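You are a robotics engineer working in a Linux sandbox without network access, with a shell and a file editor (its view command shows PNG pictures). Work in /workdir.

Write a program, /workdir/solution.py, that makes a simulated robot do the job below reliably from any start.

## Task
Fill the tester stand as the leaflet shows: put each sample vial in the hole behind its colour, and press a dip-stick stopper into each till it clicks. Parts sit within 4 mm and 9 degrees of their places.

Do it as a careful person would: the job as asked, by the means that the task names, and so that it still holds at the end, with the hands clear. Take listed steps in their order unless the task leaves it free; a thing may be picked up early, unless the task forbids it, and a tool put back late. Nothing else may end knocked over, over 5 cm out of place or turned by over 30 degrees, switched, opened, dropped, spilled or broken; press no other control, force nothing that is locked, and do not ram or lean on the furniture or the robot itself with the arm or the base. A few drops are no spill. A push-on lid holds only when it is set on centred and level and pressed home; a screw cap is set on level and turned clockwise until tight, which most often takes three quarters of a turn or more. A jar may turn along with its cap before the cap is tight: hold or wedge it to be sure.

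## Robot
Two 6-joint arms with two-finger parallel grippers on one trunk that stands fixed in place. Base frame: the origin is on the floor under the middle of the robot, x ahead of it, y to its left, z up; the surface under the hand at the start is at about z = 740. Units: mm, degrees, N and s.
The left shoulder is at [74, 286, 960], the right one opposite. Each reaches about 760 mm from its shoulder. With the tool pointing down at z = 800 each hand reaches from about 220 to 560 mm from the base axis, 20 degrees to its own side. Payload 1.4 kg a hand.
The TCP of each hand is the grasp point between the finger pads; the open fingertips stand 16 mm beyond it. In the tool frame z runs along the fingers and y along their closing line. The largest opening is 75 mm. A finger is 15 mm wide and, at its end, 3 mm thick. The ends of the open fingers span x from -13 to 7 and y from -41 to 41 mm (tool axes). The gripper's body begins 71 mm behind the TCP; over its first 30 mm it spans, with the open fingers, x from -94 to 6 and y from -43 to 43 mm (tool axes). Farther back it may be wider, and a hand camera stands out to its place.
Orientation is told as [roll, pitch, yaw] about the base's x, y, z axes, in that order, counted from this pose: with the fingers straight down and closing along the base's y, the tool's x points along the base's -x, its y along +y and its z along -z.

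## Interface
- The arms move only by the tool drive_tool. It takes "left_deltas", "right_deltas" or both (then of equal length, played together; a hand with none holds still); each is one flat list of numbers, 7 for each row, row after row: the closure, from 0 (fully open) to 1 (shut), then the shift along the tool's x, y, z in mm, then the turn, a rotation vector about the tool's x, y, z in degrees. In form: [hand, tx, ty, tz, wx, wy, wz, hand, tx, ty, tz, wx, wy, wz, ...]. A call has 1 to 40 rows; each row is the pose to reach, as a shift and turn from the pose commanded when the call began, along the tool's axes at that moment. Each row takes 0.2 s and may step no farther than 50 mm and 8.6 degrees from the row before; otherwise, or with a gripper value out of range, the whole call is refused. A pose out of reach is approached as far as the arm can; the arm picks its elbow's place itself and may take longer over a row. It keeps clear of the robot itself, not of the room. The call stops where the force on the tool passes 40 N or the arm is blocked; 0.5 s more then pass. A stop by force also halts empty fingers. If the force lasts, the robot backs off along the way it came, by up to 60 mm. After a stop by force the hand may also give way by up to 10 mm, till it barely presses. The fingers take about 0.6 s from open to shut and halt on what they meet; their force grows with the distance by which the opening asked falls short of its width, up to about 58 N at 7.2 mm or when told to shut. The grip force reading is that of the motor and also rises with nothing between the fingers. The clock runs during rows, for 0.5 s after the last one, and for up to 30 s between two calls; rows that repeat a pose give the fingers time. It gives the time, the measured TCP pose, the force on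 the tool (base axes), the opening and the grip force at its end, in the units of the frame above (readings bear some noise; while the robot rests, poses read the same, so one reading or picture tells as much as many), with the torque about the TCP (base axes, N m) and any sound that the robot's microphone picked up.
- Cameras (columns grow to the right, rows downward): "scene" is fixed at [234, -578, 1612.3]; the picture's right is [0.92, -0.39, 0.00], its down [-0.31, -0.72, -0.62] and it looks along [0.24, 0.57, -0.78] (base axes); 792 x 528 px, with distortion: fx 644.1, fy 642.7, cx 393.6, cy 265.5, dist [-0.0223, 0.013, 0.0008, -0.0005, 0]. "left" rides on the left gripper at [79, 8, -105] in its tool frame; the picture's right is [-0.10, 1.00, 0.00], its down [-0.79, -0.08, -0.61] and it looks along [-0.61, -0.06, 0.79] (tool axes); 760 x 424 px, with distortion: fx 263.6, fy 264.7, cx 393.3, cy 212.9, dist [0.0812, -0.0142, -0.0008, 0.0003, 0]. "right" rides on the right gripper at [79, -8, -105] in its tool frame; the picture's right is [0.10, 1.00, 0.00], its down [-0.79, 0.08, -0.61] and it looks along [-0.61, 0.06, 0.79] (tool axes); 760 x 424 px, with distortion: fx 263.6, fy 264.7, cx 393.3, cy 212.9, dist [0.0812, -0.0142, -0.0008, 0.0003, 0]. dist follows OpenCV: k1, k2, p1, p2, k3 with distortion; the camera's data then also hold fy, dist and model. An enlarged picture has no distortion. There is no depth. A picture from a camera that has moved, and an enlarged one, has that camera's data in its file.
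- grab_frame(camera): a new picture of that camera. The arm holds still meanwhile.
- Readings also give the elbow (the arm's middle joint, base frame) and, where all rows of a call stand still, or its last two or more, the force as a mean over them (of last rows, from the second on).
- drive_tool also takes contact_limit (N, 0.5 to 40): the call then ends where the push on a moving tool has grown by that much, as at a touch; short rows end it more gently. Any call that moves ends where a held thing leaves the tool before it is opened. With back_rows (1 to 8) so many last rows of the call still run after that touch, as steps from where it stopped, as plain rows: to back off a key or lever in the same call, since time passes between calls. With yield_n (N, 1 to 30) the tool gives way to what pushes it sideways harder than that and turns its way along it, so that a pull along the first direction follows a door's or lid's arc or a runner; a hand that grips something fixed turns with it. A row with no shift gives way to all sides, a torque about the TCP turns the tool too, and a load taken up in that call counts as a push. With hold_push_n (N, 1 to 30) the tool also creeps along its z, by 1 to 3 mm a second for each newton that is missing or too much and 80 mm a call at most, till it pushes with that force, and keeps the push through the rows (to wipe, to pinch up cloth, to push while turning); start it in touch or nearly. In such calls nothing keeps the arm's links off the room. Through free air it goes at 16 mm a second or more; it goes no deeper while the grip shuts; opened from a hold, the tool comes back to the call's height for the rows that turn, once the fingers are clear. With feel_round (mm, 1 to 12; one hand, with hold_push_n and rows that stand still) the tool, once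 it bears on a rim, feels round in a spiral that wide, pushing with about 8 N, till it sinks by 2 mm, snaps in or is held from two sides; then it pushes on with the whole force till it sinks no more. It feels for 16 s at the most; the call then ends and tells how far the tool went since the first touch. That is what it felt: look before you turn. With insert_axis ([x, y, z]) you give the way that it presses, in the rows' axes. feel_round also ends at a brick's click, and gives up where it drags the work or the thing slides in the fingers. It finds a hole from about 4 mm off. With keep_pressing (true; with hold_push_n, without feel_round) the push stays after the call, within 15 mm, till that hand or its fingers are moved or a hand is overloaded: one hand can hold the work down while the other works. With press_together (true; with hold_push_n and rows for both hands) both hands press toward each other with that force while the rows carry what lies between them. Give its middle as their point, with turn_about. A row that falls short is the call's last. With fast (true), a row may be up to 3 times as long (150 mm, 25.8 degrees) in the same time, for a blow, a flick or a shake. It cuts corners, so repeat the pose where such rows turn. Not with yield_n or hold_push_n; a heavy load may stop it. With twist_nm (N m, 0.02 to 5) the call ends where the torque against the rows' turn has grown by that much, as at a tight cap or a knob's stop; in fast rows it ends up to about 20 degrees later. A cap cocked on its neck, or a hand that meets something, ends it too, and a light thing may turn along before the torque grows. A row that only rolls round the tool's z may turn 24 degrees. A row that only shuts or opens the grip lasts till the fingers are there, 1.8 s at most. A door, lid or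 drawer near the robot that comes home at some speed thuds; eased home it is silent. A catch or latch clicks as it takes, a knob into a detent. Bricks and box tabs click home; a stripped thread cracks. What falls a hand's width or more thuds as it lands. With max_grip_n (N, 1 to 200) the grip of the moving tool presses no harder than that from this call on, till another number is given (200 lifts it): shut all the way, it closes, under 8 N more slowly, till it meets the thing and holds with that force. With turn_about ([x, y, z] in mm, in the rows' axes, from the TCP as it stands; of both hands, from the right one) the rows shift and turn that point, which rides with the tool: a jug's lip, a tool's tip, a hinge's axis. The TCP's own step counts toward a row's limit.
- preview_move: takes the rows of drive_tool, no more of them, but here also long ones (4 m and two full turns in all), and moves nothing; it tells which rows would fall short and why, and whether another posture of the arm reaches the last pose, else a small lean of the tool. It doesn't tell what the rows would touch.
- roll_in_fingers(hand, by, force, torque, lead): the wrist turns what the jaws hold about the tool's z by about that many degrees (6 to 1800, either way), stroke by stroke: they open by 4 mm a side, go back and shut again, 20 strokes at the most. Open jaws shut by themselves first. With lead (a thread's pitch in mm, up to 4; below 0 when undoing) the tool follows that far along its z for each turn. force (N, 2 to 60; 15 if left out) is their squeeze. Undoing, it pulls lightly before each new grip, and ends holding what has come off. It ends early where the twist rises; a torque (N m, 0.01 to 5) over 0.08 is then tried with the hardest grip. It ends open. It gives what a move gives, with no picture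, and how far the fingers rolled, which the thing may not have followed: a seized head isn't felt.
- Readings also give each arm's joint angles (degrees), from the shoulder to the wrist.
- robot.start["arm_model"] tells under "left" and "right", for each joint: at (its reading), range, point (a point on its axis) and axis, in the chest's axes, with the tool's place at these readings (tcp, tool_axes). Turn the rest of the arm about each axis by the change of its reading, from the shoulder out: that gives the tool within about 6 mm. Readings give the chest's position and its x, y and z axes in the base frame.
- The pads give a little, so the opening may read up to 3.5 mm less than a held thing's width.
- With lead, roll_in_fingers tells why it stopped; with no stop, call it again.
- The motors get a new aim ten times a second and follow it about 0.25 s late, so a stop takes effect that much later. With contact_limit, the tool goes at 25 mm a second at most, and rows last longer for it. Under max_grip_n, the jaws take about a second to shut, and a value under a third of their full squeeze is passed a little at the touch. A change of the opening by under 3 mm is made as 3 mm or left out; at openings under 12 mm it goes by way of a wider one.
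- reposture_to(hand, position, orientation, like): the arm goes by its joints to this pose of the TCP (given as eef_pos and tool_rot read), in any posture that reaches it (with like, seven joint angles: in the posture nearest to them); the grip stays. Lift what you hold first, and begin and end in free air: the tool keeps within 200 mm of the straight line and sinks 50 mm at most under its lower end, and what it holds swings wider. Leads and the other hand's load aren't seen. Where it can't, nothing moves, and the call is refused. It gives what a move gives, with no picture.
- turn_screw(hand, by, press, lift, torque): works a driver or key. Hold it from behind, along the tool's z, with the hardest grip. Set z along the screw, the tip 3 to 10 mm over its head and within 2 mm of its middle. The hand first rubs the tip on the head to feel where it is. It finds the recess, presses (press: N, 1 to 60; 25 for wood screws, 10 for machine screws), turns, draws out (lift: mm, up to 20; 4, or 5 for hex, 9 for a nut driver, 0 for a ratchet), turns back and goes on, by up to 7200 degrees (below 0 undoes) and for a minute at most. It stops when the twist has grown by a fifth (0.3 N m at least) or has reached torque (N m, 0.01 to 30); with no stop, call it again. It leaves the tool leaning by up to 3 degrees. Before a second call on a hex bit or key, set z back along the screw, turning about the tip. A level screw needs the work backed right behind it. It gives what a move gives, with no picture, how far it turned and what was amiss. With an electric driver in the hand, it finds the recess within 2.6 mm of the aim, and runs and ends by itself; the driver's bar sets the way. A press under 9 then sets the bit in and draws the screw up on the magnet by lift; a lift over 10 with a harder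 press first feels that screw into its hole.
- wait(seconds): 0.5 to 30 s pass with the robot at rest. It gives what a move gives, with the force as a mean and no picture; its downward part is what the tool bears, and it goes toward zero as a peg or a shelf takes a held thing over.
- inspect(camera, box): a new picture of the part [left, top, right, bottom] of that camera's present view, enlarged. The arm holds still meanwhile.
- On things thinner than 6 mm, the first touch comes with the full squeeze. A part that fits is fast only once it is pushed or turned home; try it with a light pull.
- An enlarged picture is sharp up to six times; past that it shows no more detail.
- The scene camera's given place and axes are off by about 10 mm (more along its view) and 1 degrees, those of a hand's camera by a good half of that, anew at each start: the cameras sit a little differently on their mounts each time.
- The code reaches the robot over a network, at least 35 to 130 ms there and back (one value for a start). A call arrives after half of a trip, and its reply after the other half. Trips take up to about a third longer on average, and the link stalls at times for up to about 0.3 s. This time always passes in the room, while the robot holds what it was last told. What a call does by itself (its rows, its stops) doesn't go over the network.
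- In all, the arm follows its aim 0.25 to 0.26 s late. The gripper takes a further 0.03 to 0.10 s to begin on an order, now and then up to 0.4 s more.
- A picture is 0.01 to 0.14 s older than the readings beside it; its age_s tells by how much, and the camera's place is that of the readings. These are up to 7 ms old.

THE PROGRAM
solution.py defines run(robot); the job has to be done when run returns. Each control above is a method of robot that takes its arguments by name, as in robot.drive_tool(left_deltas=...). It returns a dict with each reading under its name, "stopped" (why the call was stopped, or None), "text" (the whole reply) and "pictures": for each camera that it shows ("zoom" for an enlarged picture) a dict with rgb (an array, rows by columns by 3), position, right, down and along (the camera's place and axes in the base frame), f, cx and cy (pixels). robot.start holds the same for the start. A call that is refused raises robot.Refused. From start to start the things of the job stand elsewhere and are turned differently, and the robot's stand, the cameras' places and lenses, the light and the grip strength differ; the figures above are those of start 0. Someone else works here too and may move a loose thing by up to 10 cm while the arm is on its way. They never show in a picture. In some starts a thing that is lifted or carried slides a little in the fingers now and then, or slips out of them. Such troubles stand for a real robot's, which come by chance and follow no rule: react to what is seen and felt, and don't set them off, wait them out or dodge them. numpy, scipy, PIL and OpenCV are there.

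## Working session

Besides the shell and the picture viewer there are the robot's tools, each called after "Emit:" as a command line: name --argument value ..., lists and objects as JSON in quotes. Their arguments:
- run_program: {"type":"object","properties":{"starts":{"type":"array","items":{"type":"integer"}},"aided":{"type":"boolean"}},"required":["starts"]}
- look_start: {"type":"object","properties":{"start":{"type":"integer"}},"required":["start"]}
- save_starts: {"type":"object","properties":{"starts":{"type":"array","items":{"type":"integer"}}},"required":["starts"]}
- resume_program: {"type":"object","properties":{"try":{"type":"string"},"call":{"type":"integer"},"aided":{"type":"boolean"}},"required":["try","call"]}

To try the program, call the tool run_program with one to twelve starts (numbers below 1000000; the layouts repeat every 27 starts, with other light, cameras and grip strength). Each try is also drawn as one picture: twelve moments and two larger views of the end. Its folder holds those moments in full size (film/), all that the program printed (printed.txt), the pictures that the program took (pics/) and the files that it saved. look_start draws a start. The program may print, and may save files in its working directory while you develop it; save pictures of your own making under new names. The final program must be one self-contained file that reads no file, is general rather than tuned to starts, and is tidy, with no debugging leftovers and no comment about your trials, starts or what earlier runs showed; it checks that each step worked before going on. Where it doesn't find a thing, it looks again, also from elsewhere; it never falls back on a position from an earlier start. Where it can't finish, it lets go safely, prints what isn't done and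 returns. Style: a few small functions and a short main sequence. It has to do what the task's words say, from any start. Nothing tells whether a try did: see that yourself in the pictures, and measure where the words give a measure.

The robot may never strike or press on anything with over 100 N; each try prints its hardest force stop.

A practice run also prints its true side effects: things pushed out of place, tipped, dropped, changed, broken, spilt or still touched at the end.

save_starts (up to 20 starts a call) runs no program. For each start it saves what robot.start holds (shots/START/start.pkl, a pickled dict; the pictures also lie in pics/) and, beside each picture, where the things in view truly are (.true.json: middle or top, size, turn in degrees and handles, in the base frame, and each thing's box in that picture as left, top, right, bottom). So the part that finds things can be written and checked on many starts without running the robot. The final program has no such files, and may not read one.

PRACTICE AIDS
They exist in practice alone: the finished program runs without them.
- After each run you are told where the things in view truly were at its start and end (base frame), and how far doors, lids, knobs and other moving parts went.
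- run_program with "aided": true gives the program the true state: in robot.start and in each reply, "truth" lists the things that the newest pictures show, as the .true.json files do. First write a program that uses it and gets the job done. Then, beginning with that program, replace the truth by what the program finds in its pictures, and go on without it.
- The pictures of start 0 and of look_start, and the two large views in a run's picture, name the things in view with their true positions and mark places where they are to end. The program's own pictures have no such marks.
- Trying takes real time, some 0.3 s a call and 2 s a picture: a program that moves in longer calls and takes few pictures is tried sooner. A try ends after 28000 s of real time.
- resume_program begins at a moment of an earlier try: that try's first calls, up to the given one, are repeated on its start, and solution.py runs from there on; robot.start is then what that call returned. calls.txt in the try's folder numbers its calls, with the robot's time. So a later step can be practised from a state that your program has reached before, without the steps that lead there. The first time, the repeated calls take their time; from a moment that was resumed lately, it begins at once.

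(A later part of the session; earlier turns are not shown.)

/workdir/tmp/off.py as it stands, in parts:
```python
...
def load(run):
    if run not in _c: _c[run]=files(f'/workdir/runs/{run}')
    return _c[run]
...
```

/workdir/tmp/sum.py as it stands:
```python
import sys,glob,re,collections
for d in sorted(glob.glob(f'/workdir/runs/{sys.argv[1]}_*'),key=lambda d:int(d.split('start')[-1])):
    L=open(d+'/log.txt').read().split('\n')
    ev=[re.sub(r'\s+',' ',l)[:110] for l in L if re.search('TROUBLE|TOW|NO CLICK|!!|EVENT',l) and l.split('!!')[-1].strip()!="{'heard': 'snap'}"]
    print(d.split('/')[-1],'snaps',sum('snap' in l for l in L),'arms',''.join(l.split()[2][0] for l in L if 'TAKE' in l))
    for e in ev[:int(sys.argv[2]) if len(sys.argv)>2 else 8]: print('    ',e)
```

Emit:
run_program --starts '[23,24,25,26,27,28,30,31]' --aided true

```text
start 23: the program ran to its end; ended at 527 s after 451 calls; force stops 0; side effects: none; picture: runs/029_start23/film.png
truly, at the start (base frame, mm): marble tester stand middle [469.0, -7.0, 753.0], turned 136.0 degrees; pink sample vial middle [570.0, 200.0, 768.0], turned -55.0 degrees; green sample vial middle [560.0, 147.0, 768.0], turned -55.0 degrees; yellow sample vial middle [548.0, 231.0, 768.0], turned -55.0 degrees; purple sample vial middle [517.0, 209.0, 768.0], turned -55.0 degrees; orange sample vial middle [591.0, 169.0, 768.0], turned -55.0 degrees; blue sample vial middle [538.0, 178.0, 768.0], turned -55.0 degrees; dip-stick stopper middle [578.0, -169.0, 772.0], turned -111.0 degrees; dip-stick stopper middle [565.0, -204.0, 772.0], turned -111.0 degrees; dip-stick stopper middle [552.0, -240.0, 772.0], turned -111.0 degrees; dip-stick stopper middle [614.0, -182.0, 772.0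], turned -111.0 degrees; dip-stick stopper middle [601.0, -218.0, 772.0], turned -111.0 degrees; dip-stick stopper middle [587.0, -253.0, 772.0], turned -111.0 degrees; yellow roll-on bottle middle [445.0, -460.0, 773.0], turned -90.0 degrees; purple roll-on bottle middle [445.0, -404.0, 773.0], turned -90.0 degrees; blue roll-on bottle middle [445.0, -348.0, 773.0], turned -90.0 degrees
truly, at the end (base frame, mm): marble tester stand middle [469.0, -7.0, 753.0], turned 136.0 degrees; pink sample vial middle [522.0, -73.0, 771.0], turned -81.0 degrees; green sample vial middle [499.0, -50.0, 771.0], turned -75.0 degrees; yellow sample vial middle [474.0, -26.0, 771.0], turned -84.0 degrees; purple sample vial middle [450.0, -3.0, 771.0], turned -78.0 degrees; orange sample vial middle [426.0, 22.0, 771.0], turned -76.0 degrees; blue sample vial middle [401.0, 45.0, 771.0], turned -75.0 degrees; dip-stick stopper middle [450.0, -3.0, 781.0], turned -88.0 degrees; dip-stick stopper middle [499.0, -50.0, 781.0], turned -92.0 degrees; dip-stick stopper middle [522.0, -73.0, 781.0], turned -92.0 degrees; dip-stick stopper middle [401.0, 45.0, 781.0], turned -77.0 degrees; dip-stick stopper middle [426.0, 22.0, 781.0], turned -78.0 degrees; dip-stick stopper middle [474.0, -26.0, 781.0], turned -79.0 degrees; blue roll-on bottle middle [445.0, -348.0, 773.0], turned -90.0 degrees; purple roll-on bottle middle [445.0, -404.0, 773.0], turned -90.0 degrees; yellow roll-on bottle middle [445.0, -460.0, 773.0], turned -90.0 degrees

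start 24: the program ran to its end; ended at 597 s after 537 calls; force stops 0; side effects: none; picture: runs/029_start24/film.png
truly, at the start (base frame, mm): marble tester stand middle [610.0, 67.0, 753.0], turned 16.0 degrees; pink sample vial middle [541.0, 232.0, 768.0], turned -96.0 degrees; green sample vial middle [499.0, 198.0, 768.0], turned -96.0 degrees; yellow sample vial middle [545.0, 270.0, 768.0], turned -96.0 degrees; orange sample vial middle [537.0, 194.0, 768.0], turned -96.0 degrees; blue sample vial middle [503.0, 236.0, 768.0], turned -96.0 degrees; dip-stick stopper middle [487.0, -51.0, 772.0], turned -72.0 degrees; dip-stick stopper middle [499.0, -87.0, 772.0], turned -72.0 degrees; dip-stick stopper middle [510.0, -123.0, 772.0], turned -72.0 degrees; dip-stick stopper middle [523.0, -39.0, 772.0], turned -72.0 degrees; dip-stick stopper middle [535.0, -75.0, 772.0], turned -72.0 degrees; dip-stick stopper middle [546.0, -111.0, 772.0], turned -72.0 degrees; yellow roll-on bottle middle [495.0, -410.0, 773.0], turned -90.0 degrees; purple roll-on bottle middle [495.0, -354.0, 773.0], turned -90.0 degrees; blue roll-on bottle middle [495.0, -298.0, 773.0], turned -90.0 degrees; green roll-on bottle middle [555.0, -410.0, 773.0], turned -90.0 degrees
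truly, at the end (base frame, mm): marble tester stand middle [591.0, 79.0, 753.0], turned 18.0 degrees; pink sample vial middle [507.0, 62.0, 771.0], turned -116.0 degrees; green sample vial middle [540.0, 73.0, 771.0], turned -102.0 degrees; yellow sample vial middle [573.0, 83.0, 771.0], turned -116.0 degrees; purple sample vial middle [605.0, 94.0, 771.0], turned -115.0 degrees; orange sample vial middle [636.0, 104.0, 771.0], turned -102.0 degrees; blue sample vial middle [668.0, 115.0, 771.0], turned -104.0 degrees; dip-stick stopper middle [668.0, 115.0, 781.0], turned -56.0 degrees; dip-stick stopper middle [605.0, 94.0, 781.0], turned -50.0 degrees; dip-stick stopper middle [540.0, 73.0, 781.0], turned -54.0 degrees; dip-stick stopper middle [636.0, 104.0, 781.0], turned -55.0 degrees; dip-stick stopper middle [573.0, 83.0, 781.0], turned -61.0 degrees; dip-stick stopper middle [507.0, 62.0, 781.0], turned -54.0 degrees; purple roll-on bottle middle [495.0, -354.0, 773.0], turned -90.0 degrees; yellow roll-on bottle middle [495.0, -410.0, 773.0], turned -90.0 degrees; blue roll-on bottle middle [495.0, -298.0, 773.0], turned -90.0 degrees

start 25: the program ran to its end; ended at 496 s after 428 calls; force stops 0; side effects: none; picture: runs/029_start25/film.png
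truly, at the start (base frame, mm): marble tester stand middle [511.0, -42.0, 753.0], turned -80.0 degrees; pink sample vial middle [544.0, 182.0, 768.0], turned -103.0 degrees; green sample vial middle [498.0, 154.0, 768.0], turned -103.0 degrees; yellow sample vial middle [553.0, 219.0, 768.0], turned -103.0 degrees; purple sample vial middle [516.0, 228.0, 768.0], turned -103.0 degrees; orange sample vial middle [535.0, 145.0, 768.0], turned -103.0 degrees; blue sample vial middle [507.0, 191.0, 768.0], turned -103.0 degrees; dip-stick stopper middle [391.0, -211.0, 772.0], turned -72.0 degrees; dip-stick stopper middle [403.0, -247.0, 772.0], turned -72.0 degrees; dip-stick stopper middle [415.0, -284.0, 772.0], turned -72.0 degrees; dip-stick stopper middle [428.0, -200.0, 772.0], turned -72.0 degrees; dip-stick stopper middle [439.0, -236.0, 772.0], turned -72.0 degrees; dip-stick stopper middle [451.0, -272.0, 772.0], turned -72.0 degrees; stopper block middle [421.0, -242.0, 763.0], turned -72.0 degrees; blue roll-on bottle middle [495.0, -398.0, 773.0], turned -90.0 degrees; vial block middle [525.0, 186.0, 748.0], turned -103.0 degrees
truly, at the end (base frame, mm): marble tester stand middle [511.0, -42.0, 753.0], turned -80.0 degrees; pink sample vial middle [506.0, 44.0, 771.0], turned -118.0 degrees; green sample vial middle [512.0, 10.0, 771.0], turned -112.0 degrees; yellow sample vial middle [518.0, -23.0, 771.0], turned -129.0 degrees; purple sample vial middle [523.0, -57.0, 771.0], turned -133.0 degrees; orange sample vial middle [530.0, -90.0, 771.0], turned -124.0 degrees; blue sample vial middle [536.0, -124.0, 771.0], turned -132.0 degrees; dip-stick stopper middle [506.0, 44.0, 781.0], turned -50.0 degrees; dip-stick stopper middle [512.0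, 10.0, 781.0], turned -45.0 degrees; dip-stick stopper middle [518.0, -23.0, 781.0], turned -45.0 degrees; dip-stick stopper middle [523.0, -57.0, 781.0], turned -58.0 degrees; dip-stick stopper middle [530.0, -90.0, 781.0], turned -57.0 degrees; dip-stick stopper middle [536.0, -124.0, 781.0], turned -55.0 degrees; stopper block middle [418.0, -241.0, 763.0], turned -72.0 degrees; blue roll-on bottle middle [495.0, -398.0, 773.0], turned -90.0 degrees; purple roll-on bottle middle [495.0, -454.0, 773.0], turned -90.0 degrees

start 26: the program ran to its end; ended at 556 s after 471 calls; force stops 0; side effects: none; picture: runs/029_start26/film.png
truly, at the start (base frame, mm): marble tester stand middle [514.0, 97.0, 753.0], turned -147.0 degrees; pink sample vial middle [462.0, 287.0, 768.0], turned -125.0 degrees; green sample vial middle [409.0, 278.0, 768.0], turned -125.0 degrees; yellow sample vial middle [484.0, 318.0, 768.0], turned -125.0 degrees; purple sample vial middle [453.0, 340.0, 768.0], turned -125.0 degrees; orange sample vial middle [440.0, 256.0, 768.0], turned -125.0 degrees; blue sample vial middle [431.0, 309.0, 768.0], turned -125.0 degrees; dip-stick stopper middle [477.0, -58.0, 772.0], turned -59.0 degrees; dip-stick stopper middle [497.0, -91.0, 772.0], turned -59.0 degrees; dip-stick stopper middle [517.0, -123.0, 772.0], turned -59.0 degrees; dip-stick stopper middle [510.0, -38.0, 772.0], turned -59.0 degrees; dip-stick stopper middle [529.0, -71.0, 772.0], turned -59.0 degrees; dip-stick stopper middle [549.0, -103.0, 772.0], turned -59.0 degrees; yellow roll-on bottle middle [495.0, -360.0, 773.0], turned -90.0 degrees; purple roll-on bottle middle [495.0, -304.0, 773.0], turned -90.0 degrees; green roll-on bottle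 middle [555.0, -360.0, 773.0], turned -90.0 degrees
truly, at the end (base frame, mm): marble tester stand middle [515.0, 97.0, 753.0], turned -147.0 degrees; pink sample vial middle [591.0, 135.0, 771.0], turned -139.0 degrees; green sample vial middle [562.0, 118.0, 771.0], turned -141.0 degrees; yellow sample vial middle [535.0, 99.0, 771.0], turned -152.0 degrees; purple sample vial middle [506.0, 81.0, 771.0], turned -158.0 degrees; orange sample vial middle [477.0, 61.0, 771.0], turned -146.0 degrees; blue sample vial middle [450.0, 43.0, 771.0], turned -179.0 degrees; dip-stick stopper middle [591.0, 135.0, 781.0], turned -35.0 degrees; dip-stick stopper middle [535.0, 99.0, 781.0], turned -44.0 degrees; dip-stick stopper middle [506.0, 81.0, 781.0], turned -40.0 degrees; dip-stick stopper middle [562.0, 118.0, 781.0], turned -42.0 degrees; dip-stick stopper middle [477.0, 61.0, 781.0], turned -44.0 degrees; dip-stick stopper middle [450.0, 43.0, 781.0], turned -40.0 degrees; vial block middle [435.0, 298.0, 748.0], turned -126.0 degrees; yellow roll-on bottle middle [495.0, -360.0, 773.0], turned -90.0 degrees; purple roll-on bottle middle [495.0, -304.0, 773.0], turned -90.0 degrees

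start 27: the program ran to its end; ended at 553 s after 471 calls; force stops 0; side effects: none; picture: runs/029_start27/film.png
truly, at the start (base frame, mm): marble tester stand middle [492.0, -86.0, 753.0], turned 161.0 degrees; pink sample vial middle [511.0, 185.0, 768.0], turned -60.0 degrees; green sample vial middle [497.0, 133.0, 768.0], turned -60.0 degrees; yellow sample vial middle [492.0, 218.0, 768.0], turned -60.0 degrees; purple sample vial middle [459.0, 199.0, 768.0], turned -60.0 degrees; orange sample vial middle [530.0, 152.0, 768.0], turned -60.0 degrees; blue sample vial middle [478.0, 166.0, 768.0], turned -60.0 degrees; dip-stick stopper middle [404.0, -239.0, 772.0], turned -67.0 degrees; dip-stick stopper middle [419.0, -274.0, 772.0], turned -67.0 degrees; dip-stick stopper middle [434.0, -309.0, 772.0], turned -67.0 degrees; dip-stick stopper middle [439.0, -224.0, 772.0], turned -67.0 degrees; dip-stick stopper middle [454.0, -259.0, 772.0], turned -67.0 degrees; dip-stick stopper middle [469.0, -294.0, 772.0], turned -67.0 degrees; stopper block middle [437.0, -267.0, 763.0], turned -67.0 degrees; blue roll-on bottle middle [445.0, -398.0, 773.0], turned -90.0 degrees; red roll-on bottle middle [505.0, -398.0, 773.0], turned -90.0 degrees
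truly, at the end (base frame, mm): marble tester stand middle [483.0, -63.0, 753.0], turned 161.0 degrees; pink sample vial middle [561.0, -99.0, 771.0], turned -73.0 degrees; green sample vial middle [528.0, -88.0, 771.0], turned -79.0 degrees; yellow sample vial middle [496.0, -77.0, 771.0], turned -91.0 degrees; purple sample vial middle [463.0, -66.0, 771.0], turned -88.0 degrees; orange sample vial middle [432.0, -55.0, 771.0], turned -83.0 degrees; blue sample vial middle [399.0, -46.0, 771.0], turned -85.0 degrees; dip-stick stopper middle [561.0, -99.0, 781.0], turned -55.0 degrees; dip-stick stopper middle [528.0, -88.0, 781.0], turned -46.0 degrees; dip-stick stopper middle [496.0, -77.0, 781.0], turned -32.0 degrees; dip-stick stopper middle [463.0, -66.0, 781.0], turned -47.0 degrees; dip-stick stopper middle [432.0, -55.0, 781.0], turned -39.0 degrees; dip-stick stopper middle [399.0, -46.0, 781.0], turned -30.0 degrees; blue roll-on bottle middle [445.0, -398.0, 773.0], turned -90.0 degrees; purple roll-on bottle middle [445.0, -454.0, 773.0], turned -90.0 degrees; stopper block middle [432.0, -267.0, 763.0], turned -68.0 degrees

start 28: the program ran to its end; ended at 619 s after 607 calls; force stops 0; side effects: none; picture: runs/029_start28/film.png
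truly, at the start (base frame, mm): marble tester stand middle [555.0, 32.0, 753.0], turned -75.0 degrees; pink sample vial middle [500.0, 255.0, 768.0], turned -76.0 degrees; green sample vial middle [473.0, 209.0, 768.0], turned -76.0 degrees; yellow sample vial middle [491.0, 292.0, 768.0], turned -76.0 degrees; purple sample vial middle [454.0, 283.0, 768.0], turned -76.0 degrees; orange sample vial middle [509.0, 218.0, 768.0], turned -76.0 degrees; blue sample vial middle [463.0, 246.0, 768.0], turned -76.0 degrees; dip-stick stopper middle [469.0, -135.0, 772.0], turned -86.0 degrees; dip-stick stopper middle [471.0, -172.0, 772.0], turned -86.0 degrees; dip-stick stopper middle [474.0, -210.0, 772.0], turned -86.0 degrees; dip-stick stopper middle [507.0, -132.0, 772.0], turned -86.0 degrees; dip-stick stopper middle [509.0, -170.0, 772.0], turned -86.0 degrees; dip-stick stopper middle [512.0, -208.0, 772.0], turned -86.0 degrees; yellow roll-on bottle middle [495.0, -410.0, 773.0], turned -90.0 degrees; purple roll-on bottle middle [495.0, -354.0, 773.0], turned -90.0 degrees; blue roll-on bottle middle [495.0, -298.0, 773.0], turned -90.0 degrees
truly, at the end (base frame, mm): marble tester stand middle [556.0, 33.0, 753.0], turned -75.0 degrees; pink sample vial middle [544.0, 118.0, 771.0], turned -91.0 degrees; green sample vial middle [553.0, 85.0, 771.0], turned -88.0 degrees; yellow sample vial middle [562.0, 52.0, 771.0], turned -102.0 degrees; purple sample vial middle [571.0, 19.0, 771.0], turned -108.0 degrees; orange sample vial middle [578.0, -14.0, 771.0], turned -99.0 degrees; blue sample vial middle [587.0, -47.0, 771.0], turned -110.0 degrees; dip-stick stopper middle [562.0, 52.0, 781.0], turned -72.0 degrees; dip-stick stopper middle [553.0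, 85.0, 781.0], turned -64.0 degrees; dip-stick stopper middle [544.0, 118.0, 781.0], turned -58.0 degrees; dip-stick stopper middle [587.0, -47.0, 781.0], turned -75.0 degrees; dip-stick stopper middle [578.0, -14.0, 781.0], turned -70.0 degrees; dip-stick stopper middle [571.0, 19.0, 781.0], turned -62.0 degrees; purple roll-on bottle middle [495.0, -354.0, 773.0], turned -90.0 degrees; yellow roll-on bottle middle [495.0, -410.0, 773.0], turned -90.0 degrees; blue roll-on bottle middle [495.0, -298.0, 773.0], turned -90.0 degrees

start 30: the program ran to its end; ended at 513 s after 439 calls; force stops 0; side effects: none; picture: runs/029_start30/film.png
truly, at the start (base frame, mm): marble tester stand middle [545.0, -69.0, 753.0], turned 22.0 degrees; pink sample vial middle [534.0, 103.0, 768.0], turned -92.0 degrees; green sample vial middle [495.0, 66.0, 768.0], turned -92.0 degrees; yellow sample vial middle [535.0, 141.0, 768.0], turned -92.0 degrees; purple sample vial middle [497.0, 142.0, 768.0], turned -92.0 degrees; orange sample vial middle [533.0, 65.0, 768.0], turned -92.0 degrees; blue sample vial middle [496.0, 104.0, 768.0], turned -92.0 degrees; dip-stick stopper middle [545.0, -193.0, 772.0], turned -82.0 degrees; dip-stick stopper middle [550.0, -231.0, 772.0], turned -82.0 degrees; dip-stick stopper middle [555.0, -269.0, 772.0], turned -82.0 degrees; dip-stick stopper middle [583.0, -188.0, 772.0], turned -82.0 degrees; dip-stick stopper middle [588.0, -226.0, 772.0], turned -82.0 degrees; dip-stick stopper middle [593.0, -263.0, 772.0], turned -82.0 degrees; stopper block middle [569.0, -228.0, 763.0], turned -82.0 degrees; vial block middle [515.0, 103.0, 748.0], turned -92.0 degrees; blue roll-on bottle middle [495.0, -448.0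, 773.0], turned -90.0 degrees
truly, at the end (base frame, mm): marble tester stand middle [545.0, -69.0, 753.0], turned 22.0 degrees; pink sample vial middle [462.0, -92.0, 771.0], turned -114.0 degrees; green sample vial middle [493.0, -80.0, 771.0], turned -102.0 degrees; yellow sample vial middle [525.0, -67.0, 771.0], turned -111.0 degrees; purple sample vial middle [556.0, -54.0, 771.0], turned -106.0 degrees; orange sample vial middle [588.0, -40.0, 771.0], turned -97.0 degrees; blue sample vial middle [620.0, -28.0, 771.0], turned -109.0 degrees; dip-stick stopper middle [588.0, -40.0, 781.0], turned -69.0 degrees; dip-stick stopper middle [620.0, -28.0, 781.0], turned -64.0 degrees; dip-stick stopper middle [556.0, -54.0, 781.0], turned -58.0 degrees; dip-stick stopper middle [493.0, -80.0, 781.0], turned -67.0 degrees; dip-stick stopper middle [525.0, -67.0, 781.0], turned -65.0 degrees; dip-stick stopper middle [462.0, -92.0, 781.0], turned -57.0 degrees; blue roll-on bottle middle [495.0, -448.0, 773.0], turned -90.0 degrees; purple roll-on bottle middle [495.0, -504.0, 773.0], turned -90.0 degrees; red roll-on bottle middle [555.0, -448.0, 773.0], turned -90.0 degrees

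start 31: the program ran to its end; ended at 784 s after 737 calls; force stops 0; side effects: none; picture: runs/029_start31/film.png
truly, at the start (base frame, mm): marble tester stand middle [567.0, 2.0, 753.0], turned 143.0 degrees; pink sample vial middle [510.0, 167.0, 768.0], turned -118.0 degrees; green sample vial middle [458.0, 152.0, 768.0], turned -118.0 degrees; yellow sample vial middle [528.0, 201.0, 768.0], turned -118.0 degrees; purple sample vial middle [494.0, 219.0, 768.0], turned -118.0 degrees; orange sample vial middle [492.0, 134.0, 768.0], turned -118.0 degrees; blue sample vial middle [476.0, 185.0, 768.0], turned -118.0 degrees; dip-stick stopper middle [470.0, -192.0, 772.0], turned -71.0 degrees; dip-stick stopper middle [483.0, -228.0, 772.0], turned -71.0 degrees; dip-stick stopper middle [495.0, -264.0, 772.0], turned -71.0 degrees; dip-stick stopper middle [506.0, -180.0, 772.0], turned -71.0 degrees; dip-stick stopper middle [519.0, -216.0, 772.0], turned -71.0 degrees; dip-stick stopper middle [531.0, -252.0, 772.0], turned -71.0 degrees; yellow roll-on bottle middle [445.0, -460.0, 773.0], turned -90.0 degrees; purple roll-on bottle middle [445.0, -404.0, 773.0], turned -90.0 degrees; blue roll-on bottle middle [445.0, -348.0, 773.0], turned -90.0 degrees
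truly, at the end (base frame, mm): marble tester stand middle [567.0, 2.0, 753.0], turned 143.0 degrees; pink sample vial middle [630.0, -57.0, 771.0], turned -143.0 degrees; green sample vial middle [603.0, -36.0, 771.0], turned -131.0 degrees; yellow sample vial middle [576.0, -16.0, 771.0], turned -148.0 degrees; purple sample vial middle [547.0, 4.0, 771.0], turned -142.0 degrees; orange sample vial middle [520.0, 24.0, 771.0], turned -129.0 degrees; blue sample vial middle [492.0, 45.0, 771.0], turned -137.0 degrees; dip-stick stopper middle [630.0, -57.0, 781.0], turned -62.0 degrees; dip-stick stopper middle [603.0, -36.0, 781.0], turned -54.0 degrees; dip-stick stopper middle [576.0, -16.0, 781.0], turned -48.0 degrees; dip-stick stopper middle [520.0, 24.0, 781.0], turned -54.0 degrees; dip-stick stopper middle [547.0, 4.0, 781.0], turned -52.0 degrees; dip-stick stopper middle [492.0, 45.0, 781.0], turned -40.0 degrees; blue roll-on bottle middle [445.0, -348.0, 773.0], turned -90.0 degrees; purple roll-on bottle middle [445.0, -404.0, 773.0], turned -90.0 degrees; yellow roll-on bottle middle [445.0, -460.0, 773.0], turned -90.0 degrees
```

```bash
cd /workdir; python3 tmp/sum.py 029 12; grep -h "opened" runs/029_*/log.txt | cut -d[ -f3 | tr '\n' ' '
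```

```text
029_start23 snaps 6 arms llllllrrrrrr
     [136] EVENT slip [array([-0.6, -2. ]), array([-1.1, -1.5]), array([-0.4, -2.2]), array([-0.6, -2. ]), array([-
     [153] EVENT again [ 2.2 -1.1 12.8] [ 1. -0.9 6.2] slack 90.22220804624936
     [156] EVENT again [ 3.6 -0.9 5.6] [ 0.2 -0.2 1.3] slack 88.20883976716914
     [159] EVENT again [ 4.6 -0.5 6.7] [-0.7 0.4 1.6] slack 89.74876268620272
     [162] EVENT again [ 2.2 0.7 12.8] [ 0.4 -0.1 4.8] slack 89.29923735633753
     [162] TROUBLE the vial did not go in
     [174] EVENT slip [array([-0.1, 4.2]), array([0.3, 3.7]), array([0.6, 3.4]), array([0.2, 3.8]), array([-0.2, 4.
     [402] EVENT slip [array([2.4, 0.4]), array([2.4, 0.4]), array([2.4, 0.6]), array([2.4, 0.6]), array([2.5, 0.5]
029_start24 snaps 6 arms llllllllllrr
     [26] TOW left 3 [-0.9 0.5 0. ] 20
     [398] TROUBLE something is in the way
     [414] TROUBLE the hand did not get to its place over the tester stand
029_start25 snaps 6 arms llllllrrrrrr
     [69] EVENT vial 5 0.8 [ 0.2 -1.3 -0.9]
029_start26 snaps 6 arms llllllllrrrr
     [200] EVENT slip [array([ 0.9, -0.8]), array([-0.4, 0.9]), array([0.3, 0.3]), array([-0.1, 0.7]), array([0.4, 
     [444] EVENT slip [array([ 2.7, -0.4]), array([2.9, 0.1]), array([ 2.7, -0.1]), array([2.8, 0. ]), array([ 2.7,
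029_start27 snaps 6 arms llllllrrrrrr
     [36] TOW left 2 [-0.3 0.9 0. ] 25
     [88] EVENT vial 0 0.89 [ 0.2 -0.4 -0.2]
     [198] EVENT slip [array([-1.4, -0.5]), array([-1.4, -0.4]), array([-1.6, -0.3]), array([-1.3, -0.6]), array([-
     [350] EVENT slip [array([2.1, 3.9]), array([2.1, 3.9]), array([ 3. , -0.7]), array([2.1, 3.9]), array([2.4, 2.
     [390] EVENT slip [array([2.6, 0.1]), array([ 2.5, -0. ]), array([2.5, 0.3]), array([2.6, 0.1]), array([2.6, 0.
029_start28 snaps 6 arms llllllrrrrrrr
     [309] TROUBLE the hand did not get to its place over the tester stand
     [333] !! {'stopped': 'stopped in row 12 (right hand): the arm was blocked; the commanded pose is now the measu
     [356] TROUBLE fill the hand did not get to its place over the stopper block
     [419] !! {'stopped': 'stopped in row 12 (right hand): the arm was blocked; the commanded pose is now the measu
     [477] EVENT again [4. 1.8 7. ] [0.3 2.7 4.2] slack 18.91689582760074
     [488] EVENT again [1.8 1.7 0.9] [1. 0.2 1.7] slack 16.519710112125324
     [490] !! {'stopped': 'stopped in row 13 (right hand): the arm was blocked (hand on something outside); the com
     [589] EVENT again [4. 1.8 5.2] [-4.7 -2.3 5.1] slack 2.1786300573456856
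     [600] EVENT again [0.4 0.9 0.1] [3.9 0.9 2.3] slack 0.08912816748608066
029_start30 snaps 6 arms rlllllrrrrrr
     [154] EVENT slip [array([ 0.8, -0.7]), array([ 0.4, -0.3]), array([ 0.6, -0.5]), array([ 0.4, -0.2]), array([ 
029_start31 snaps 6 arms rlllllrrrrrrr
     [55] EVENT slip [array([1.1, 1.5]), array([1.1, 1.5]), array([0.9, 2.1]), array([1., 2.]), array([1.1, 1.6])]
     [303] TROUBLE the hand did not get to its place over the tester stand
     [319] TROUBLE the hand did not get to its place over the tester stand
     [395] TROUBLE the hand did not get to its place over the tester stand
     [423] TROUBLE the hand did not get to its place over the tester stand
     [440] TROUBLE the hand did not get to its place over the tester stand
     [440] TROUBLE fill the hand did not get to its place over the tester stand
     [451] EVENT slip [array([ 0.4, -3.7]), array([-0.4, 0.4]), array([-0.3, 0.5]), array([-0. , -1.7]), array([ 0.
     [465] TROUBLE something is in the way
     [535] TROUBLE the hand did not get to its place over the tester stand
     [551] TROUBLE the hand did not get to its place over the tester stand
     [576] !! {'stopped': 'stopped in row 13 (right hand): the arm was blocked (hand on something outside); the com
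-4.6 -1.3 -3.4] -1.3 -1.3 -0.4] -5.  -1.6 -2.2] -2.9 -1.5 -2.6] -2.2 -0.1 -0.2] -4.  -1.8 -2.8] -5.9  1.1 -8.4] -5.   2.  -6.9] -0.1 -1.   0.5]  -9.4   2.9 -13.1] -4.2 -4.  -8.3] -8.  -4.6 -8.4] -2.3 -1.2 -3.4] -3.5 -1.1 -4.4] -4.8 -2.7 -7.5] -1.6 -0.2 -2. ] -7.  -1.7 -9.1] -4.9 -1.9 -4.3] -6.   2.1 -7.7] -0.9 -0.7 -2.8]  -9.4  -7.2 -15.6]  -5.1  -5.4 -11.3] -2.2 -1.  -5. ] -3.8 -3.9 -5.9] -1.7  0.5 -0.5] -1.2  0.2 -1.2] -1.9 -0.7 -0.7] -3.8 -2.2 -2.8] -1.1  0.1 -0.9] -1.5 -0.6 -2.6]  0.5 -2.5 -0.1] -2.1 -0.3  0. ] -0.9 -1.  -0.4]  -5.4   0.6 -10.5] -17.5  -6.6 -30.3] -10.8  -0.9 -16.3] -11.6  -5.5 -14.2] -2.1 -0.8 -3.8] -4.3 -1.4 -5.5] -3.8 -0.7 -4.5] -4.3 -0.8 -4.4] -3.9 -0.7 -6.2] -0.6  0.4  0.1] -19.7  -9.4 -30. ] -0.9 -0.9 -0.6] -6.1 -3.9 -9.3] -3.9 -3.1 -8.3]  -9.9  -6.5 -10.7] 
```

```bash
cd /workdir && cat > tmp/lg.sh <<'E'
#!/bin/bash
# lg.sh run start from to [keep fits]
awk -F'[][]' -v a=$3 -v b=$4 '$2>=a && $2<=b' /workdir/runs/$1_start$2/log.txt | if [ -z "$5" ]; then grep -v " fit "; else cat; fi | sed 's/  */ /g' | cut -c1-${W:-150}
E
chmod +x tmp/lg.sh; tmp/lg.sh 029 28 286 358; echo; tmp/lg.sh 029 31 282 330
```

```text
[287] miss 46 [ -4.3 3.1 -13. ] [7.3 4.8 8.7]
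[289] miss 46 [ -3.6 2.1 -12.4] [7.8 4.7 9. ]
[291] miss 46 [ -3.6 1.2 -12.3] [8.2 4.8 9.3]
[293] miss 28 [ -5.2 1.1 -13.4] [8.6 4.9 9.6]
[295] miss 28 [ -5.2 1. -13.4] [8.9 5.2 9.8]
[297] miss 28 [ -4.7 1. -12.6] [ 9.2 5.4 10. ]
[299] miss 28 [ -3.6 1. -12.1] [ 9.5 5.4 10.2]
[301] miss 13 [-4.2 0.9 -6.1] [ 9.7 5.5 10.4]
[303] miss 13 [-4.2 0.9 -6.1] [10. 5.7 10.6]
[305] miss 13 [-4.2 0.9 -6.1] [10.2 5.8 10.7]
[307] miss 13 [-4.2 0.9 -6.1] [10.3 5.9 10.8]
[309] miss 13 [-4.2 0.9 -6.1] [10.5 6. 11. ]
[309] TROUBLE the hand did not get to its place over the tester stand
[313] held [-0.1 0.1 -0.2] [ 1.1 0.5 -0. ] [([492.0, 39.0, 833.0], 1)] 12.5
[316] miss 59 [ -1.4 0.6 -10.4] [10.1 5.7 11.1]
[318] miss 46 [-1.9 0.6 -8. ] [ 9.8 5.4 11.2]
[320] miss 46 [ -2.7 0.6 -10.1] [ 9.7 5.3 11.2]
[322] miss 46 [ -2.7 0.6 -10.2] [ 9.7 5.3 11.3]
[324] miss 46 [ -2.7 0.5 -10.2] [ 9.6 5.3 11.4]
[326] miss 46 [ -2.8 0.5 -10.3] [ 9.6 5.3 11.4]
[328] miss 28 [-2.4 0.6 -8.1] [ 9.5 5.2 11.5]
[330] miss 13 [-1.2 0.5 -5.9] [ 9.1 4.9 11.6]
[331] in [1.6 1. 0.3] [-1.1 -1. 1.8] slack 25.55244917495901
[333] !! {'stopped': 'stopped in row 12 (right hand): the arm was blocked; the commanded pose is now the measured one', 'heard': 'snap'}
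[333] press 23 [-2.8 1.8 -0.8] [-8.7 -6.8 1.6]
[334] opened [-2.1 -0.3 0. ]
[337] TAKE right white 0 2 35 {0: 'white', 3: 'white', 4: 'white', 5: 'white'}
[342] miss 36 [ 0.2 4.2 -9.5] [ 8.9 3.4 11.6]
[344] miss 20 [ 2.4 2.6 -6.3] [ 7.8 2.1 11.6]
[346] miss 8 [ 0.5 2.5 -6.8] [ 7.3 1.1 11.7]
[348] miss 0 [ 3.9 2. -0. ] [ 5.7 -0.1 10.7]
[350] miss 0 [ 4.3 2. -0. ] [ 4.3 -1.1 9.9]
[352] miss 0 [ 5.2 2. -0.1] [ 2.8 -2. 9. ]
[354] miss 0 [ 5.5 1.9 -0.1] [ 1.4 -2.9 8.3]
[356] miss 0 [ 5.6 1.9 -0.1] [ 0. -3.8 7.7]
[356] TROUBLE fill the hand did not get to its place over the stopper block

[282] miss 8 [-2.9 -0.2 -8.1] [8.1 4.3 7.3]
[284] miss 0 [ 1.2 -0.2 -0.1] [6.6 4. 6.8]
[285] grasp [ 6.4 0.2 17.3] [-0.8 -0.2 1.4]
[290] held [-0.1 -0.1 0.3] [-0.6 1.4 0. ] [([532.0, -73.0, 844.0], 1)] 12.7
[293] miss 59 [ -7.2 -1. -12.9] [7.1 4.4 7.3]
[295] miss 46 [ -7.1 1. -12.2] [7.6 4.7 7.8]
[297] miss 46 [ -7. 1.1 -12.3] [8. 5. 8.2]
[299] miss 46 [ -7. 1.1 -12.2] [8.4 5.2 8.6]
[301] miss 46 [ -6.3 1.5 -15.5] [8.8 5.2 8.9]
[303] miss 46 [ -7.2 1.6 -15.6] [9.1 5.3 9.2]
[303] TROUBLE the hand did not get to its place over the tester stand
[306] held [0.2 0.1 0.7] [ 0.9 -1.9 -0. ] [([530.0, -68.0, 839.0], 1)] 12.7
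[309] miss 59 [ -2.2 2.7 -10.6] [9. 4.3 9.5]
[311] miss 46 [-4.8 2.6 -8.3] [9.3 4. 9.7]
[313] miss 46 [-4.8 2.5 -8.4] [ 9.6 3.6 10. ]
[315] miss 46 [-4.8 2.4 -8.4] [ 9.8 3.4 10.2]
[317] miss 46 [-4.8 2.3 -8.4] [10.1 3.2 10.4]
[319] miss 46 [-4.3 1.1 -8.6] [10.2 3.2 10.5]
[319] TROUBLE the hand did not get to its place over the tester stand
[322] held [-0.1 -0. 0.2] [-0.4 1.2 0. ] [([531.0, -71.0, 841.0], 1)] 12.7
[325] miss 59 [-3.4 -1.1 -8.2] [10.1 3.3 10.7]
[327] miss 46 [-4.4 -1.5 -6.6] [ 9.9 3.8 10.8]
[329] miss 46 [-4.4 -1.5 -6.7] [10. 4.2 10.9]
```

```bash
cd /workdir && tmp/lg.sh 029 28 250 275; tmp/lg.sh 029 31 262 280; python3 - <<'E'
import pickle,numpy as np
np.set_printoptions(precision=1,suppress=True,linewidth=200)
log,_=pickle.load(open('runs/029_start31/log.pkl','rb'))
i=[n for n,k,kw,r in log if r.get('heard')][0]
for n,k,kw,r in log:
    if i-2<=n<=i+3 and k=='drive_tool':
        rows=np.array(kw['right_deltas']).reshape(-1,7)
        print(n,len(rows),rows[-1],np.array(r['right_eef_pos']),r['right_tool_rot'],r['right_force'],r['clock'])
        if n==i: print(rows[[0,5,9,10,15,19,20]]);print(r['text'][:1500])
E
```

```text
[250] miss 36 [-14.4 -4.3 -26.4] [ 0.4 1.4 -1.2]
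[252] miss 36 [-13.9 -3.3 -25.8] [1.5 2.5 0.1]
[254] miss 36 [-11.1 -1.1 -23.5] [2.6 3.4 1.3]
[256] miss 36 [-10.5 -1.1 -22.8] [3.5 4.3 2.4]
[258] miss 36 [ -9.4 -1. -21.8] [4.4 5.1 3.3]
[260] miss 20 [ -8.2 -0.2 -18.9] [5.1 5.3 4.2]
[262] miss 20 [ -8.3 -0.3 -19.1] [5.8 5.5 5. ]
[264] miss 20 [ -7.7 -0.2 -18.6] [6.4 5.7 5.7]
[266] miss 20 [ -5.8 -0.2 -17.4] [7. 5.8 6.3]
[268] miss 20 [ -5.5 -0.2 -17.2] [7.5 5.8 6.9]
[270] miss 8 [-2.5 -0.3 -8.1] [6.7 5.3 7.4]
[272] miss 0 [ 0.3 -0.3 -0.2] [4.8 4.2 7. ]
[273] grasp [ 6. 0.3 17.8] [-1.7 -0.3 1.3]
[262] miss 36 [-16.9 -5.1 -22.8] [ 1.5 0.4 -1.4]
[264] miss 36 [-13.2 -6. -20.3] [ 2.6 1.5 -0. ]
[266] miss 36 [-11.2 -2.4 -19. ] [3.5 2.6 1.2]
[268] miss 36 [-10.7 -1.4 -18.2] [4.4 3.4 2.3]
[270] miss 36 [ -8.7 -0.2 -17.2] [5.1 3.6 3.2]
[272] miss 20 [ -6.9 -0.2 -14.4] [5.8 3.8 4.1]
[274] miss 20 [ -6.9 -0.2 -14.4] [6.4 3.9 4.9]
[276] miss 20 [ -7.1 -0.1 -15.4] [7. 3.9 5.6]
[278] miss 20 [ -6.2 -0.1 -14.5] [7.5 4.1 6.2]
[280] miss 20 [ -6.4 -0.1 -14.6] [7.9 4.3 6.8]
250 5 [ 1.  10.1 -0.7 11.5  0.  -0.  -0. ] [624.  -54.8 820.3] [2.3, -38.9, 22.3] [1.1, 1.1, 1.4] 288.4
251 3 [ 1.  0.  0.  0. -0.  0. -0.] [624.3 -54.6 820.3] [2.3, -38.9, 22.3] [-3.1, -1.2, 0.6] 289.6
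252 21 [ 1.  20.4  0.8  4.4  0.1  3.4 -0.2] [622.8 -54.1 819. ] [2.2, -38.8, 22.4] [9.1, 4.0, 3.2] 294.6
[[  1.   11.8   1.    1.9   0.1   2.1  -0.2]
 [  1.  110.8  -1.9  20.5   0.6  18.3   0.2]
 [  1.  186.9  -3.7  19.3   0.9  31.2   0.4]
 [  1.  186.9  -3.7  19.3   0.9  31.2   0.4]
 [  1.  105.3  -1.8  20.    0.5  17.3   0.2]
 [  1.   37.4   0.2   8.9   0.2   6.2  -0.1]
 [  1.   20.4   0.8   4.4   0.1   3.4  -0.2]]
clock: 294.6
left_eef_pos: [296.3, 376.4, 962.8]
left_tool_rot: [-0.9, -5.0, 18.6]
left_force: [0.9, 0.0, -0.9]
left_torque: [0.03, 0.0, 0.01]
left_width: 29.6
left_grip_force: 0.0
left_joint angles: [-18.5, -0.1, 0.0, 107.9, 67.2, 89.1, 0.0]
left_elbow: [79.1, 306.0, 1223.9]
right_eef_pos: [622.8, -54.1, 819.0]
right_tool_rot: [2.2, -38.8, 22.4]
right_force: [9.1, 4.0, 3.2]
right_torque: [0.0, 0.17, -0.01]
right_width: 12.4
right_grip_force: 54.6
right_joint angles: [23.1, 61.2, 0.0, 54.8, 25.1, 88.2, 0.5]
right_elbow: [291.1, -201.1, 1086.9]
right joints allow a turn about the tool's z of: [120.0, -120.0]
chest position: [-0.2, 0.0, 959.9]
chest axes: [[1.0, 0.0, 0.0001], [0.0, 1.0, 0.0], [-0.0001, 0.0, 1.0]]
heard: snap
253 3 [ 0.6  0.   0.   0.  -0.   0.  -0. ] [623.7 -54.2 820.4] [2.3, -39.0, 22.3] [1.2, 0.0, -0.4] 296.1
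254 3 [ 0.6 -0.   0.  -0.  -0.  -0.  -0. ] [623.7 -54.2 820.4] [2.3, -39.0, 22.3] [2.1, 0.4, 0.1] 297.2
255 5 [  0.6 -20.9   0.1 -25.8  -0.   -0.   -0. ] [609.6 -61.4 825.5] [2.3, -38.4, 22.2] [0.4, 0.2, -1.1] 298.9
```

```bash
cd /workdir && python3 - <<'E'
import pickle,numpy as np,glob,collections,re
np.set_printoptions(precision=1,suppress=True,linewidth=200)
for d in sorted(glob.glob('runs/0[012]*/log.pkl')):
    try: log,_=pickle.load(open(d,'rb'))
    except Exception: continue
    if int(d[5:8])<12: continue
    for n,k,kw,r in log:
        if k=='drive_tool' and 'reach' in r['text']:
            print(d[5:-8],n,[l for l in r['text'].split('\n') if 'reach' in l], r['stopped'])
log,_=pickle.load(open('runs/029_start31/log.pkl','rb'))
for n,k,kw,r in log:
    if 252<=n<=262:
        if k=='drive_tool':
            rows=np.array(kw['right_deltas']).reshape(-1,7)
            print(n,len(rows),rows[-1],np.array(r['right_eef_pos']),r['right_tool_rot'],r['right_force'],r['text'].split('\n')[-1][:60])
E
tmp/lg.sh 029 31 248 262
```

```text
012_start10 57 ['left hand out of reach, approached as far as the arm can: row 11 (row 11: the arm is stretched; short by 6.0 mm and 0.0 degrees)'] None
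012_start10 79 ['left hand out of reach, approached as far as the arm can: row 11 (row 11: the arm is stretched; short by 5.0 mm and 0.0 degrees)'] None
012_start10 353 ["left hand out of reach, approached as far as the arm can: row 8 (row 8: the arm can't take that pose from this posture; short by 26.0 mm and 2.0 degrees)"] None
012_start10 356 ["left hand out of reach, approached as far as the arm can: row 2 (row 2: the arm can't take that pose from this posture; short by 7.0 mm and 0.0 degrees)"] None
012_start10 370 ["left hand out of reach, approached as far as the arm can: row 8 (row 8: the arm can't take that pose from this posture; short by 9.0 mm and 0.0 degrees)"] None
012_start10 373 ["left hand out of reach, approached as far as the arm can: row 3 (row 3: the arm can't take that pose from this posture; short by 14.0 mm and 0.0 degrees)"] None
012_start10 376 ["left hand out of reach, approached as far as the arm can: row 2 (row 2: the arm can't take that pose from this posture; short by 9.0 mm and 0.0 degrees)"] None
012_start10 379 ["left hand out of reach, approached as far as the arm can: row 3 (row 3: the arm can't take that pose from this posture; short by 15.0 mm and 0.0 degrees)"] None
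012_start10 380 ["left hand out of reach, approached as far as the arm can: row 10 (row 10: the arm can't take that pose from this posture; short by 6.0 mm and 0.0 degrees)"] None
012_start10 382 ["left hand out of reach, approached as far as the arm can: row 4 (row 4: the arm can't take that pose from this posture; short by 7.0 mm and 0.0 degrees)"] None
012_start10 387 ["left hand out of reach, approached as far as the arm can: row 25 (row 25: the arm can't take that pose from this posture; short by 12.0 mm and 0.0 degrees)"] None
012_start10 389 ["left hand out of reach, approached as far as the arm can: row 3 (row 3: the arm can't take that pose from this posture; short by 6.0 mm and 0.0 degrees)"] None
012_start10 390 ["left hand out of reach, approached as far as the arm can: row 18 (row 18: the arm would meet the robot's body; short by 30.0 mm and 0.0 degrees)"] None
012_start10 400 ["left hand out of reach, approached as far as the arm can: row 6 (row 6: the arm would meet the robot's body; short by 8.0 mm and 1.0 degrees)"] None
012_start10 405 ["left hand out of reach, approached as far as the arm can: row 1 (row 1: the arm would meet the robot's body; short by 7.0 mm and 1.0 degrees)"] None
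012_start10 410 ["left hand out of reach, approached as far as the arm can: row 1 (row 1: the arm would meet the robot's body; short by 7.0 mm and 1.0 degrees)"] None
012_start10 416 ["left hand out of reach, approached as far as the arm can: row 2 (row 2: the arm would meet the robot's body; short by 18.0 mm and 0.0 degrees)"] None
012_start10 418 ["left hand out of reach, approached as far as the arm can: row 1 (row 1: the arm would meet the robot's body; short by 4.0 mm and 0.0 degrees)"] None
012_start10 428 ["left hand out of reach, approached as far as the arm can: row 5 (row 5: the arm would meet the robot's body; short by 25.0 mm and 4.0 degrees)"] None
012_start10 440 ["left hand out of reach, approached as far as the arm can: row 5 (row 5: the arm would meet the robot's body; short by 15.0 mm and 0.0 degrees)"] None
012_start10 443 ["left hand out of reach, approached as far as the arm can: row 1 (row 1: the arm would meet the robot's body; short by 3.0 mm and 0.0 degrees)"] None
012_start10 445 ["left hand out of reach, approached as far as the arm can: row 7 (row 7: the arm can't take that pose from this posture; short by 29.0 mm and 1.0 degrees)"] None
012_start10 637 ["left hand out of reach, approached as far as the arm can: row 9 (row 9: the arm would meet the robot's body; short by 3.0 mm and 0.0 degrees)"] None
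012_start3 49 ['right hand out of reach, approached as far as the arm can: row 11 (row 11: the arm is stretched; short by 5.0 mm and 0.0 degrees)'] None
012_start3 82 ["right hand out of reach, approached as far as the arm can: row 10 (row 10: the arm can't take that pose from this posture; short by 14.0 mm and 1.0 degrees)"] None
012_start3 85 ['right hand out of reach, approached as far as the arm can: row 5 (row 5: the arm is stretched; short by 12.0 mm and 0.0 degrees)'] None
012_start3 98 ['right hand out of reach, approached as far as the arm can: row 4 (row 4: the arm is stretched; short by 11.0 mm and 0.0 degrees)'] None
012_start9 42 ['left hand out of reach, approached as far as the arm can: row 6 (row 6: the arm is stretched; short by 11.0 mm and 1.0 degrees)'] None
012_start9 53 ['left hand out of reach, approached as far as the arm can: row 12 (row 12: the arm is stretched; short by 13.0 mm and 1.0 degrees)'] None
012_start9 135 ['left hand out of reach, approached as far as the arm can: row 3 (row 3: the arm is stretched; short by 12.0 mm and 0.0 degrees)'] stopped in row 4 (left hand): the arm was blocked; the commanded pose is now the measured one
012_start9 177 ["left hand out of reach, approached as far as the arm can: row 6 (row 6: the arm can't take that pose from this posture; short by 11.0 mm and 1.0 degrees)"] None
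012_start9 189 ["left hand out of reach, approached as far as the arm can: row 10 (row 10: the arm can't take that pose from this posture; short by 5.0 mm and 0.0 degrees)"] None
012_start9 434 ["left hand out of reach, approached as far as the arm can: row 9 (row 9: the arm can't take that pose from this posture; short by 12.0 mm and 1.0 degrees)"] None
012_start9 507 ["left hand out of reach, approached as far as the arm can: row 4 (row 4: the arm can't take that pose from this posture; short by 9.0 mm and 0.0 degrees)"] None
029_start24 331 ["left hand out of reach, approached as far as the arm can: row 1 (row 1: the arm can't take that pose from this posture; short by 0.0 mm and 4.0 degrees)"] None
029_start28 241 ["right hand out of reach, approached as far as the arm can: row 1 (row 1: the arm can't take that pose from this posture; short by 0.0 mm and 4.0 degrees)"] None
029_start28 334 ["right hand out of reach, approached as far as the arm can: row 1 (row 1: the arm can't take that pose from this posture; short by 0.0 mm and 3.0 degrees)"] None
029_start28 420 ["right hand out of reach, approached as far as the arm can: row 1 (row 1: the arm can't take that pose from this posture; short by 0.0 mm and 3.0 degrees)"] None
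029_start31 253 ["right hand out of reach, approached as far as the arm can: row 1 (row 1: the arm can't take that pose from this posture; short by 0.0 mm and 4.0 degrees)"] None
252 21 [ 1.  20.4  0.8  4.4  0.1  3.4 -0.2] [622.8 -54.1 819. ] [2.2, -38.8, 22.4] [9.1, 4.0, 3.2] heard: snap
253 3 [ 0.6  0.   0.   0.  -0.   0.  -0. ] [623.7 -54.2 820.4] [2.3, -39.0, 22.3] [1.2, 0.0, -0.4] chest axes: [[1.0, 0.0, 0.0], [0.0, 1.0, 0.0], [0.0, 0.0, 1.
254 3 [ 0.6 -0.   0.  -0.  -0.  -0.  -0. ] [623.7 -54.2 820.4] [2.3, -39.0, 22.3] [2.1, 0.4, 0.1] chest axes: [[1.0, 0.0, 0.0], [0.0, 1.0, 0.0], [0.0, 0.0, 1.
255 5 [  0.6 -20.9   0.1 -25.8  -0.   -0.   -0. ] [609.6 -61.4 825.5] [2.3, -38.4, 22.2] [0.4, 0.2, -1.1] chest axes: [[1.0, 0.0, 0.0], [0.0, 1.0, 0.0], [0.0, 0.0, 1.
256 6 [  0.6 -11.7   0.3 -39.5   0.1   0.6   0.1] [597.5 -67.6 866.3] [2.3, -38.5, 22.2] [1.6, 1.0, -0.5] chest axes: [[1.0, 0.0, 0.0], [0.0, 1.0, 0.0], [0.0, 0.0, 1.
257 3 [ 0.6 10.6 -0.8 -8.4 -0.  -0.1 -0. ] [583.1 -73.6 866.3] [2.2, -37.8, 22.2] [1.9, 1.5, -1.0] chest axes: [[1.0, 0.0, 0.0], [0.0, 1.0, 0.0], [0.0, 0.0, 1.
258 3 [ 0.6 12.2  0.3 -9.7  0.1  0.7  0. ] [568.3 -80.6 865.9] [2.3, -37.3, 22.1] [2.6, 0.5, 0.4] chest axes: [[1.0, 0.0, 0.0], [0.0, 1.0, 0.0], [0.0, 0.0, 1.
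259 10 [   0.6  176.6  -81.2 -140.4    7.8    2.4   11.1] [ 396.4 -244.6  870.7] [2.2, -34.6, 8.7] [1.9, 0.7, -0.1] chest axes: [[1.0, 0.0, 0.0], [0.0, 1.0, 0.0], [0.0, 0.0, 1.
261 9 [  0.6 -28.7  -5.7  81.7   0.7   0.8   0.2] [ 462.8 -236.1  821.2] [2.1, -34.1, 8.4] [-1.0, 0.5, 0.5] chest axes: [[1.0, 0.0, 0.0], [0.0, 1.0, 0.0], [0.0, 0.0, 1.
[249] miss 13 [-0.4 1.1 0.2] [ 0.4 -0.9 -2.9]
[250] in [0.7 0.3 0.8] [1.1 1.1 1.4] slack 11.32676922950401
[252] !! {'heard': 'snap'}
[252] press 23 [-1.5 0.5 -1.3] [9.1 4. 3.2]
[253] opened [-0.6 0.4 0.1]
[256] TAKE right white 1 1 32 {1: 'white', 2: 'white', 3: 'white', 4: 'white', 5: 'white'}
[262] miss 36 [-16.9 -5.1 -22.8] [ 1.5 0.4 -1.4]
```

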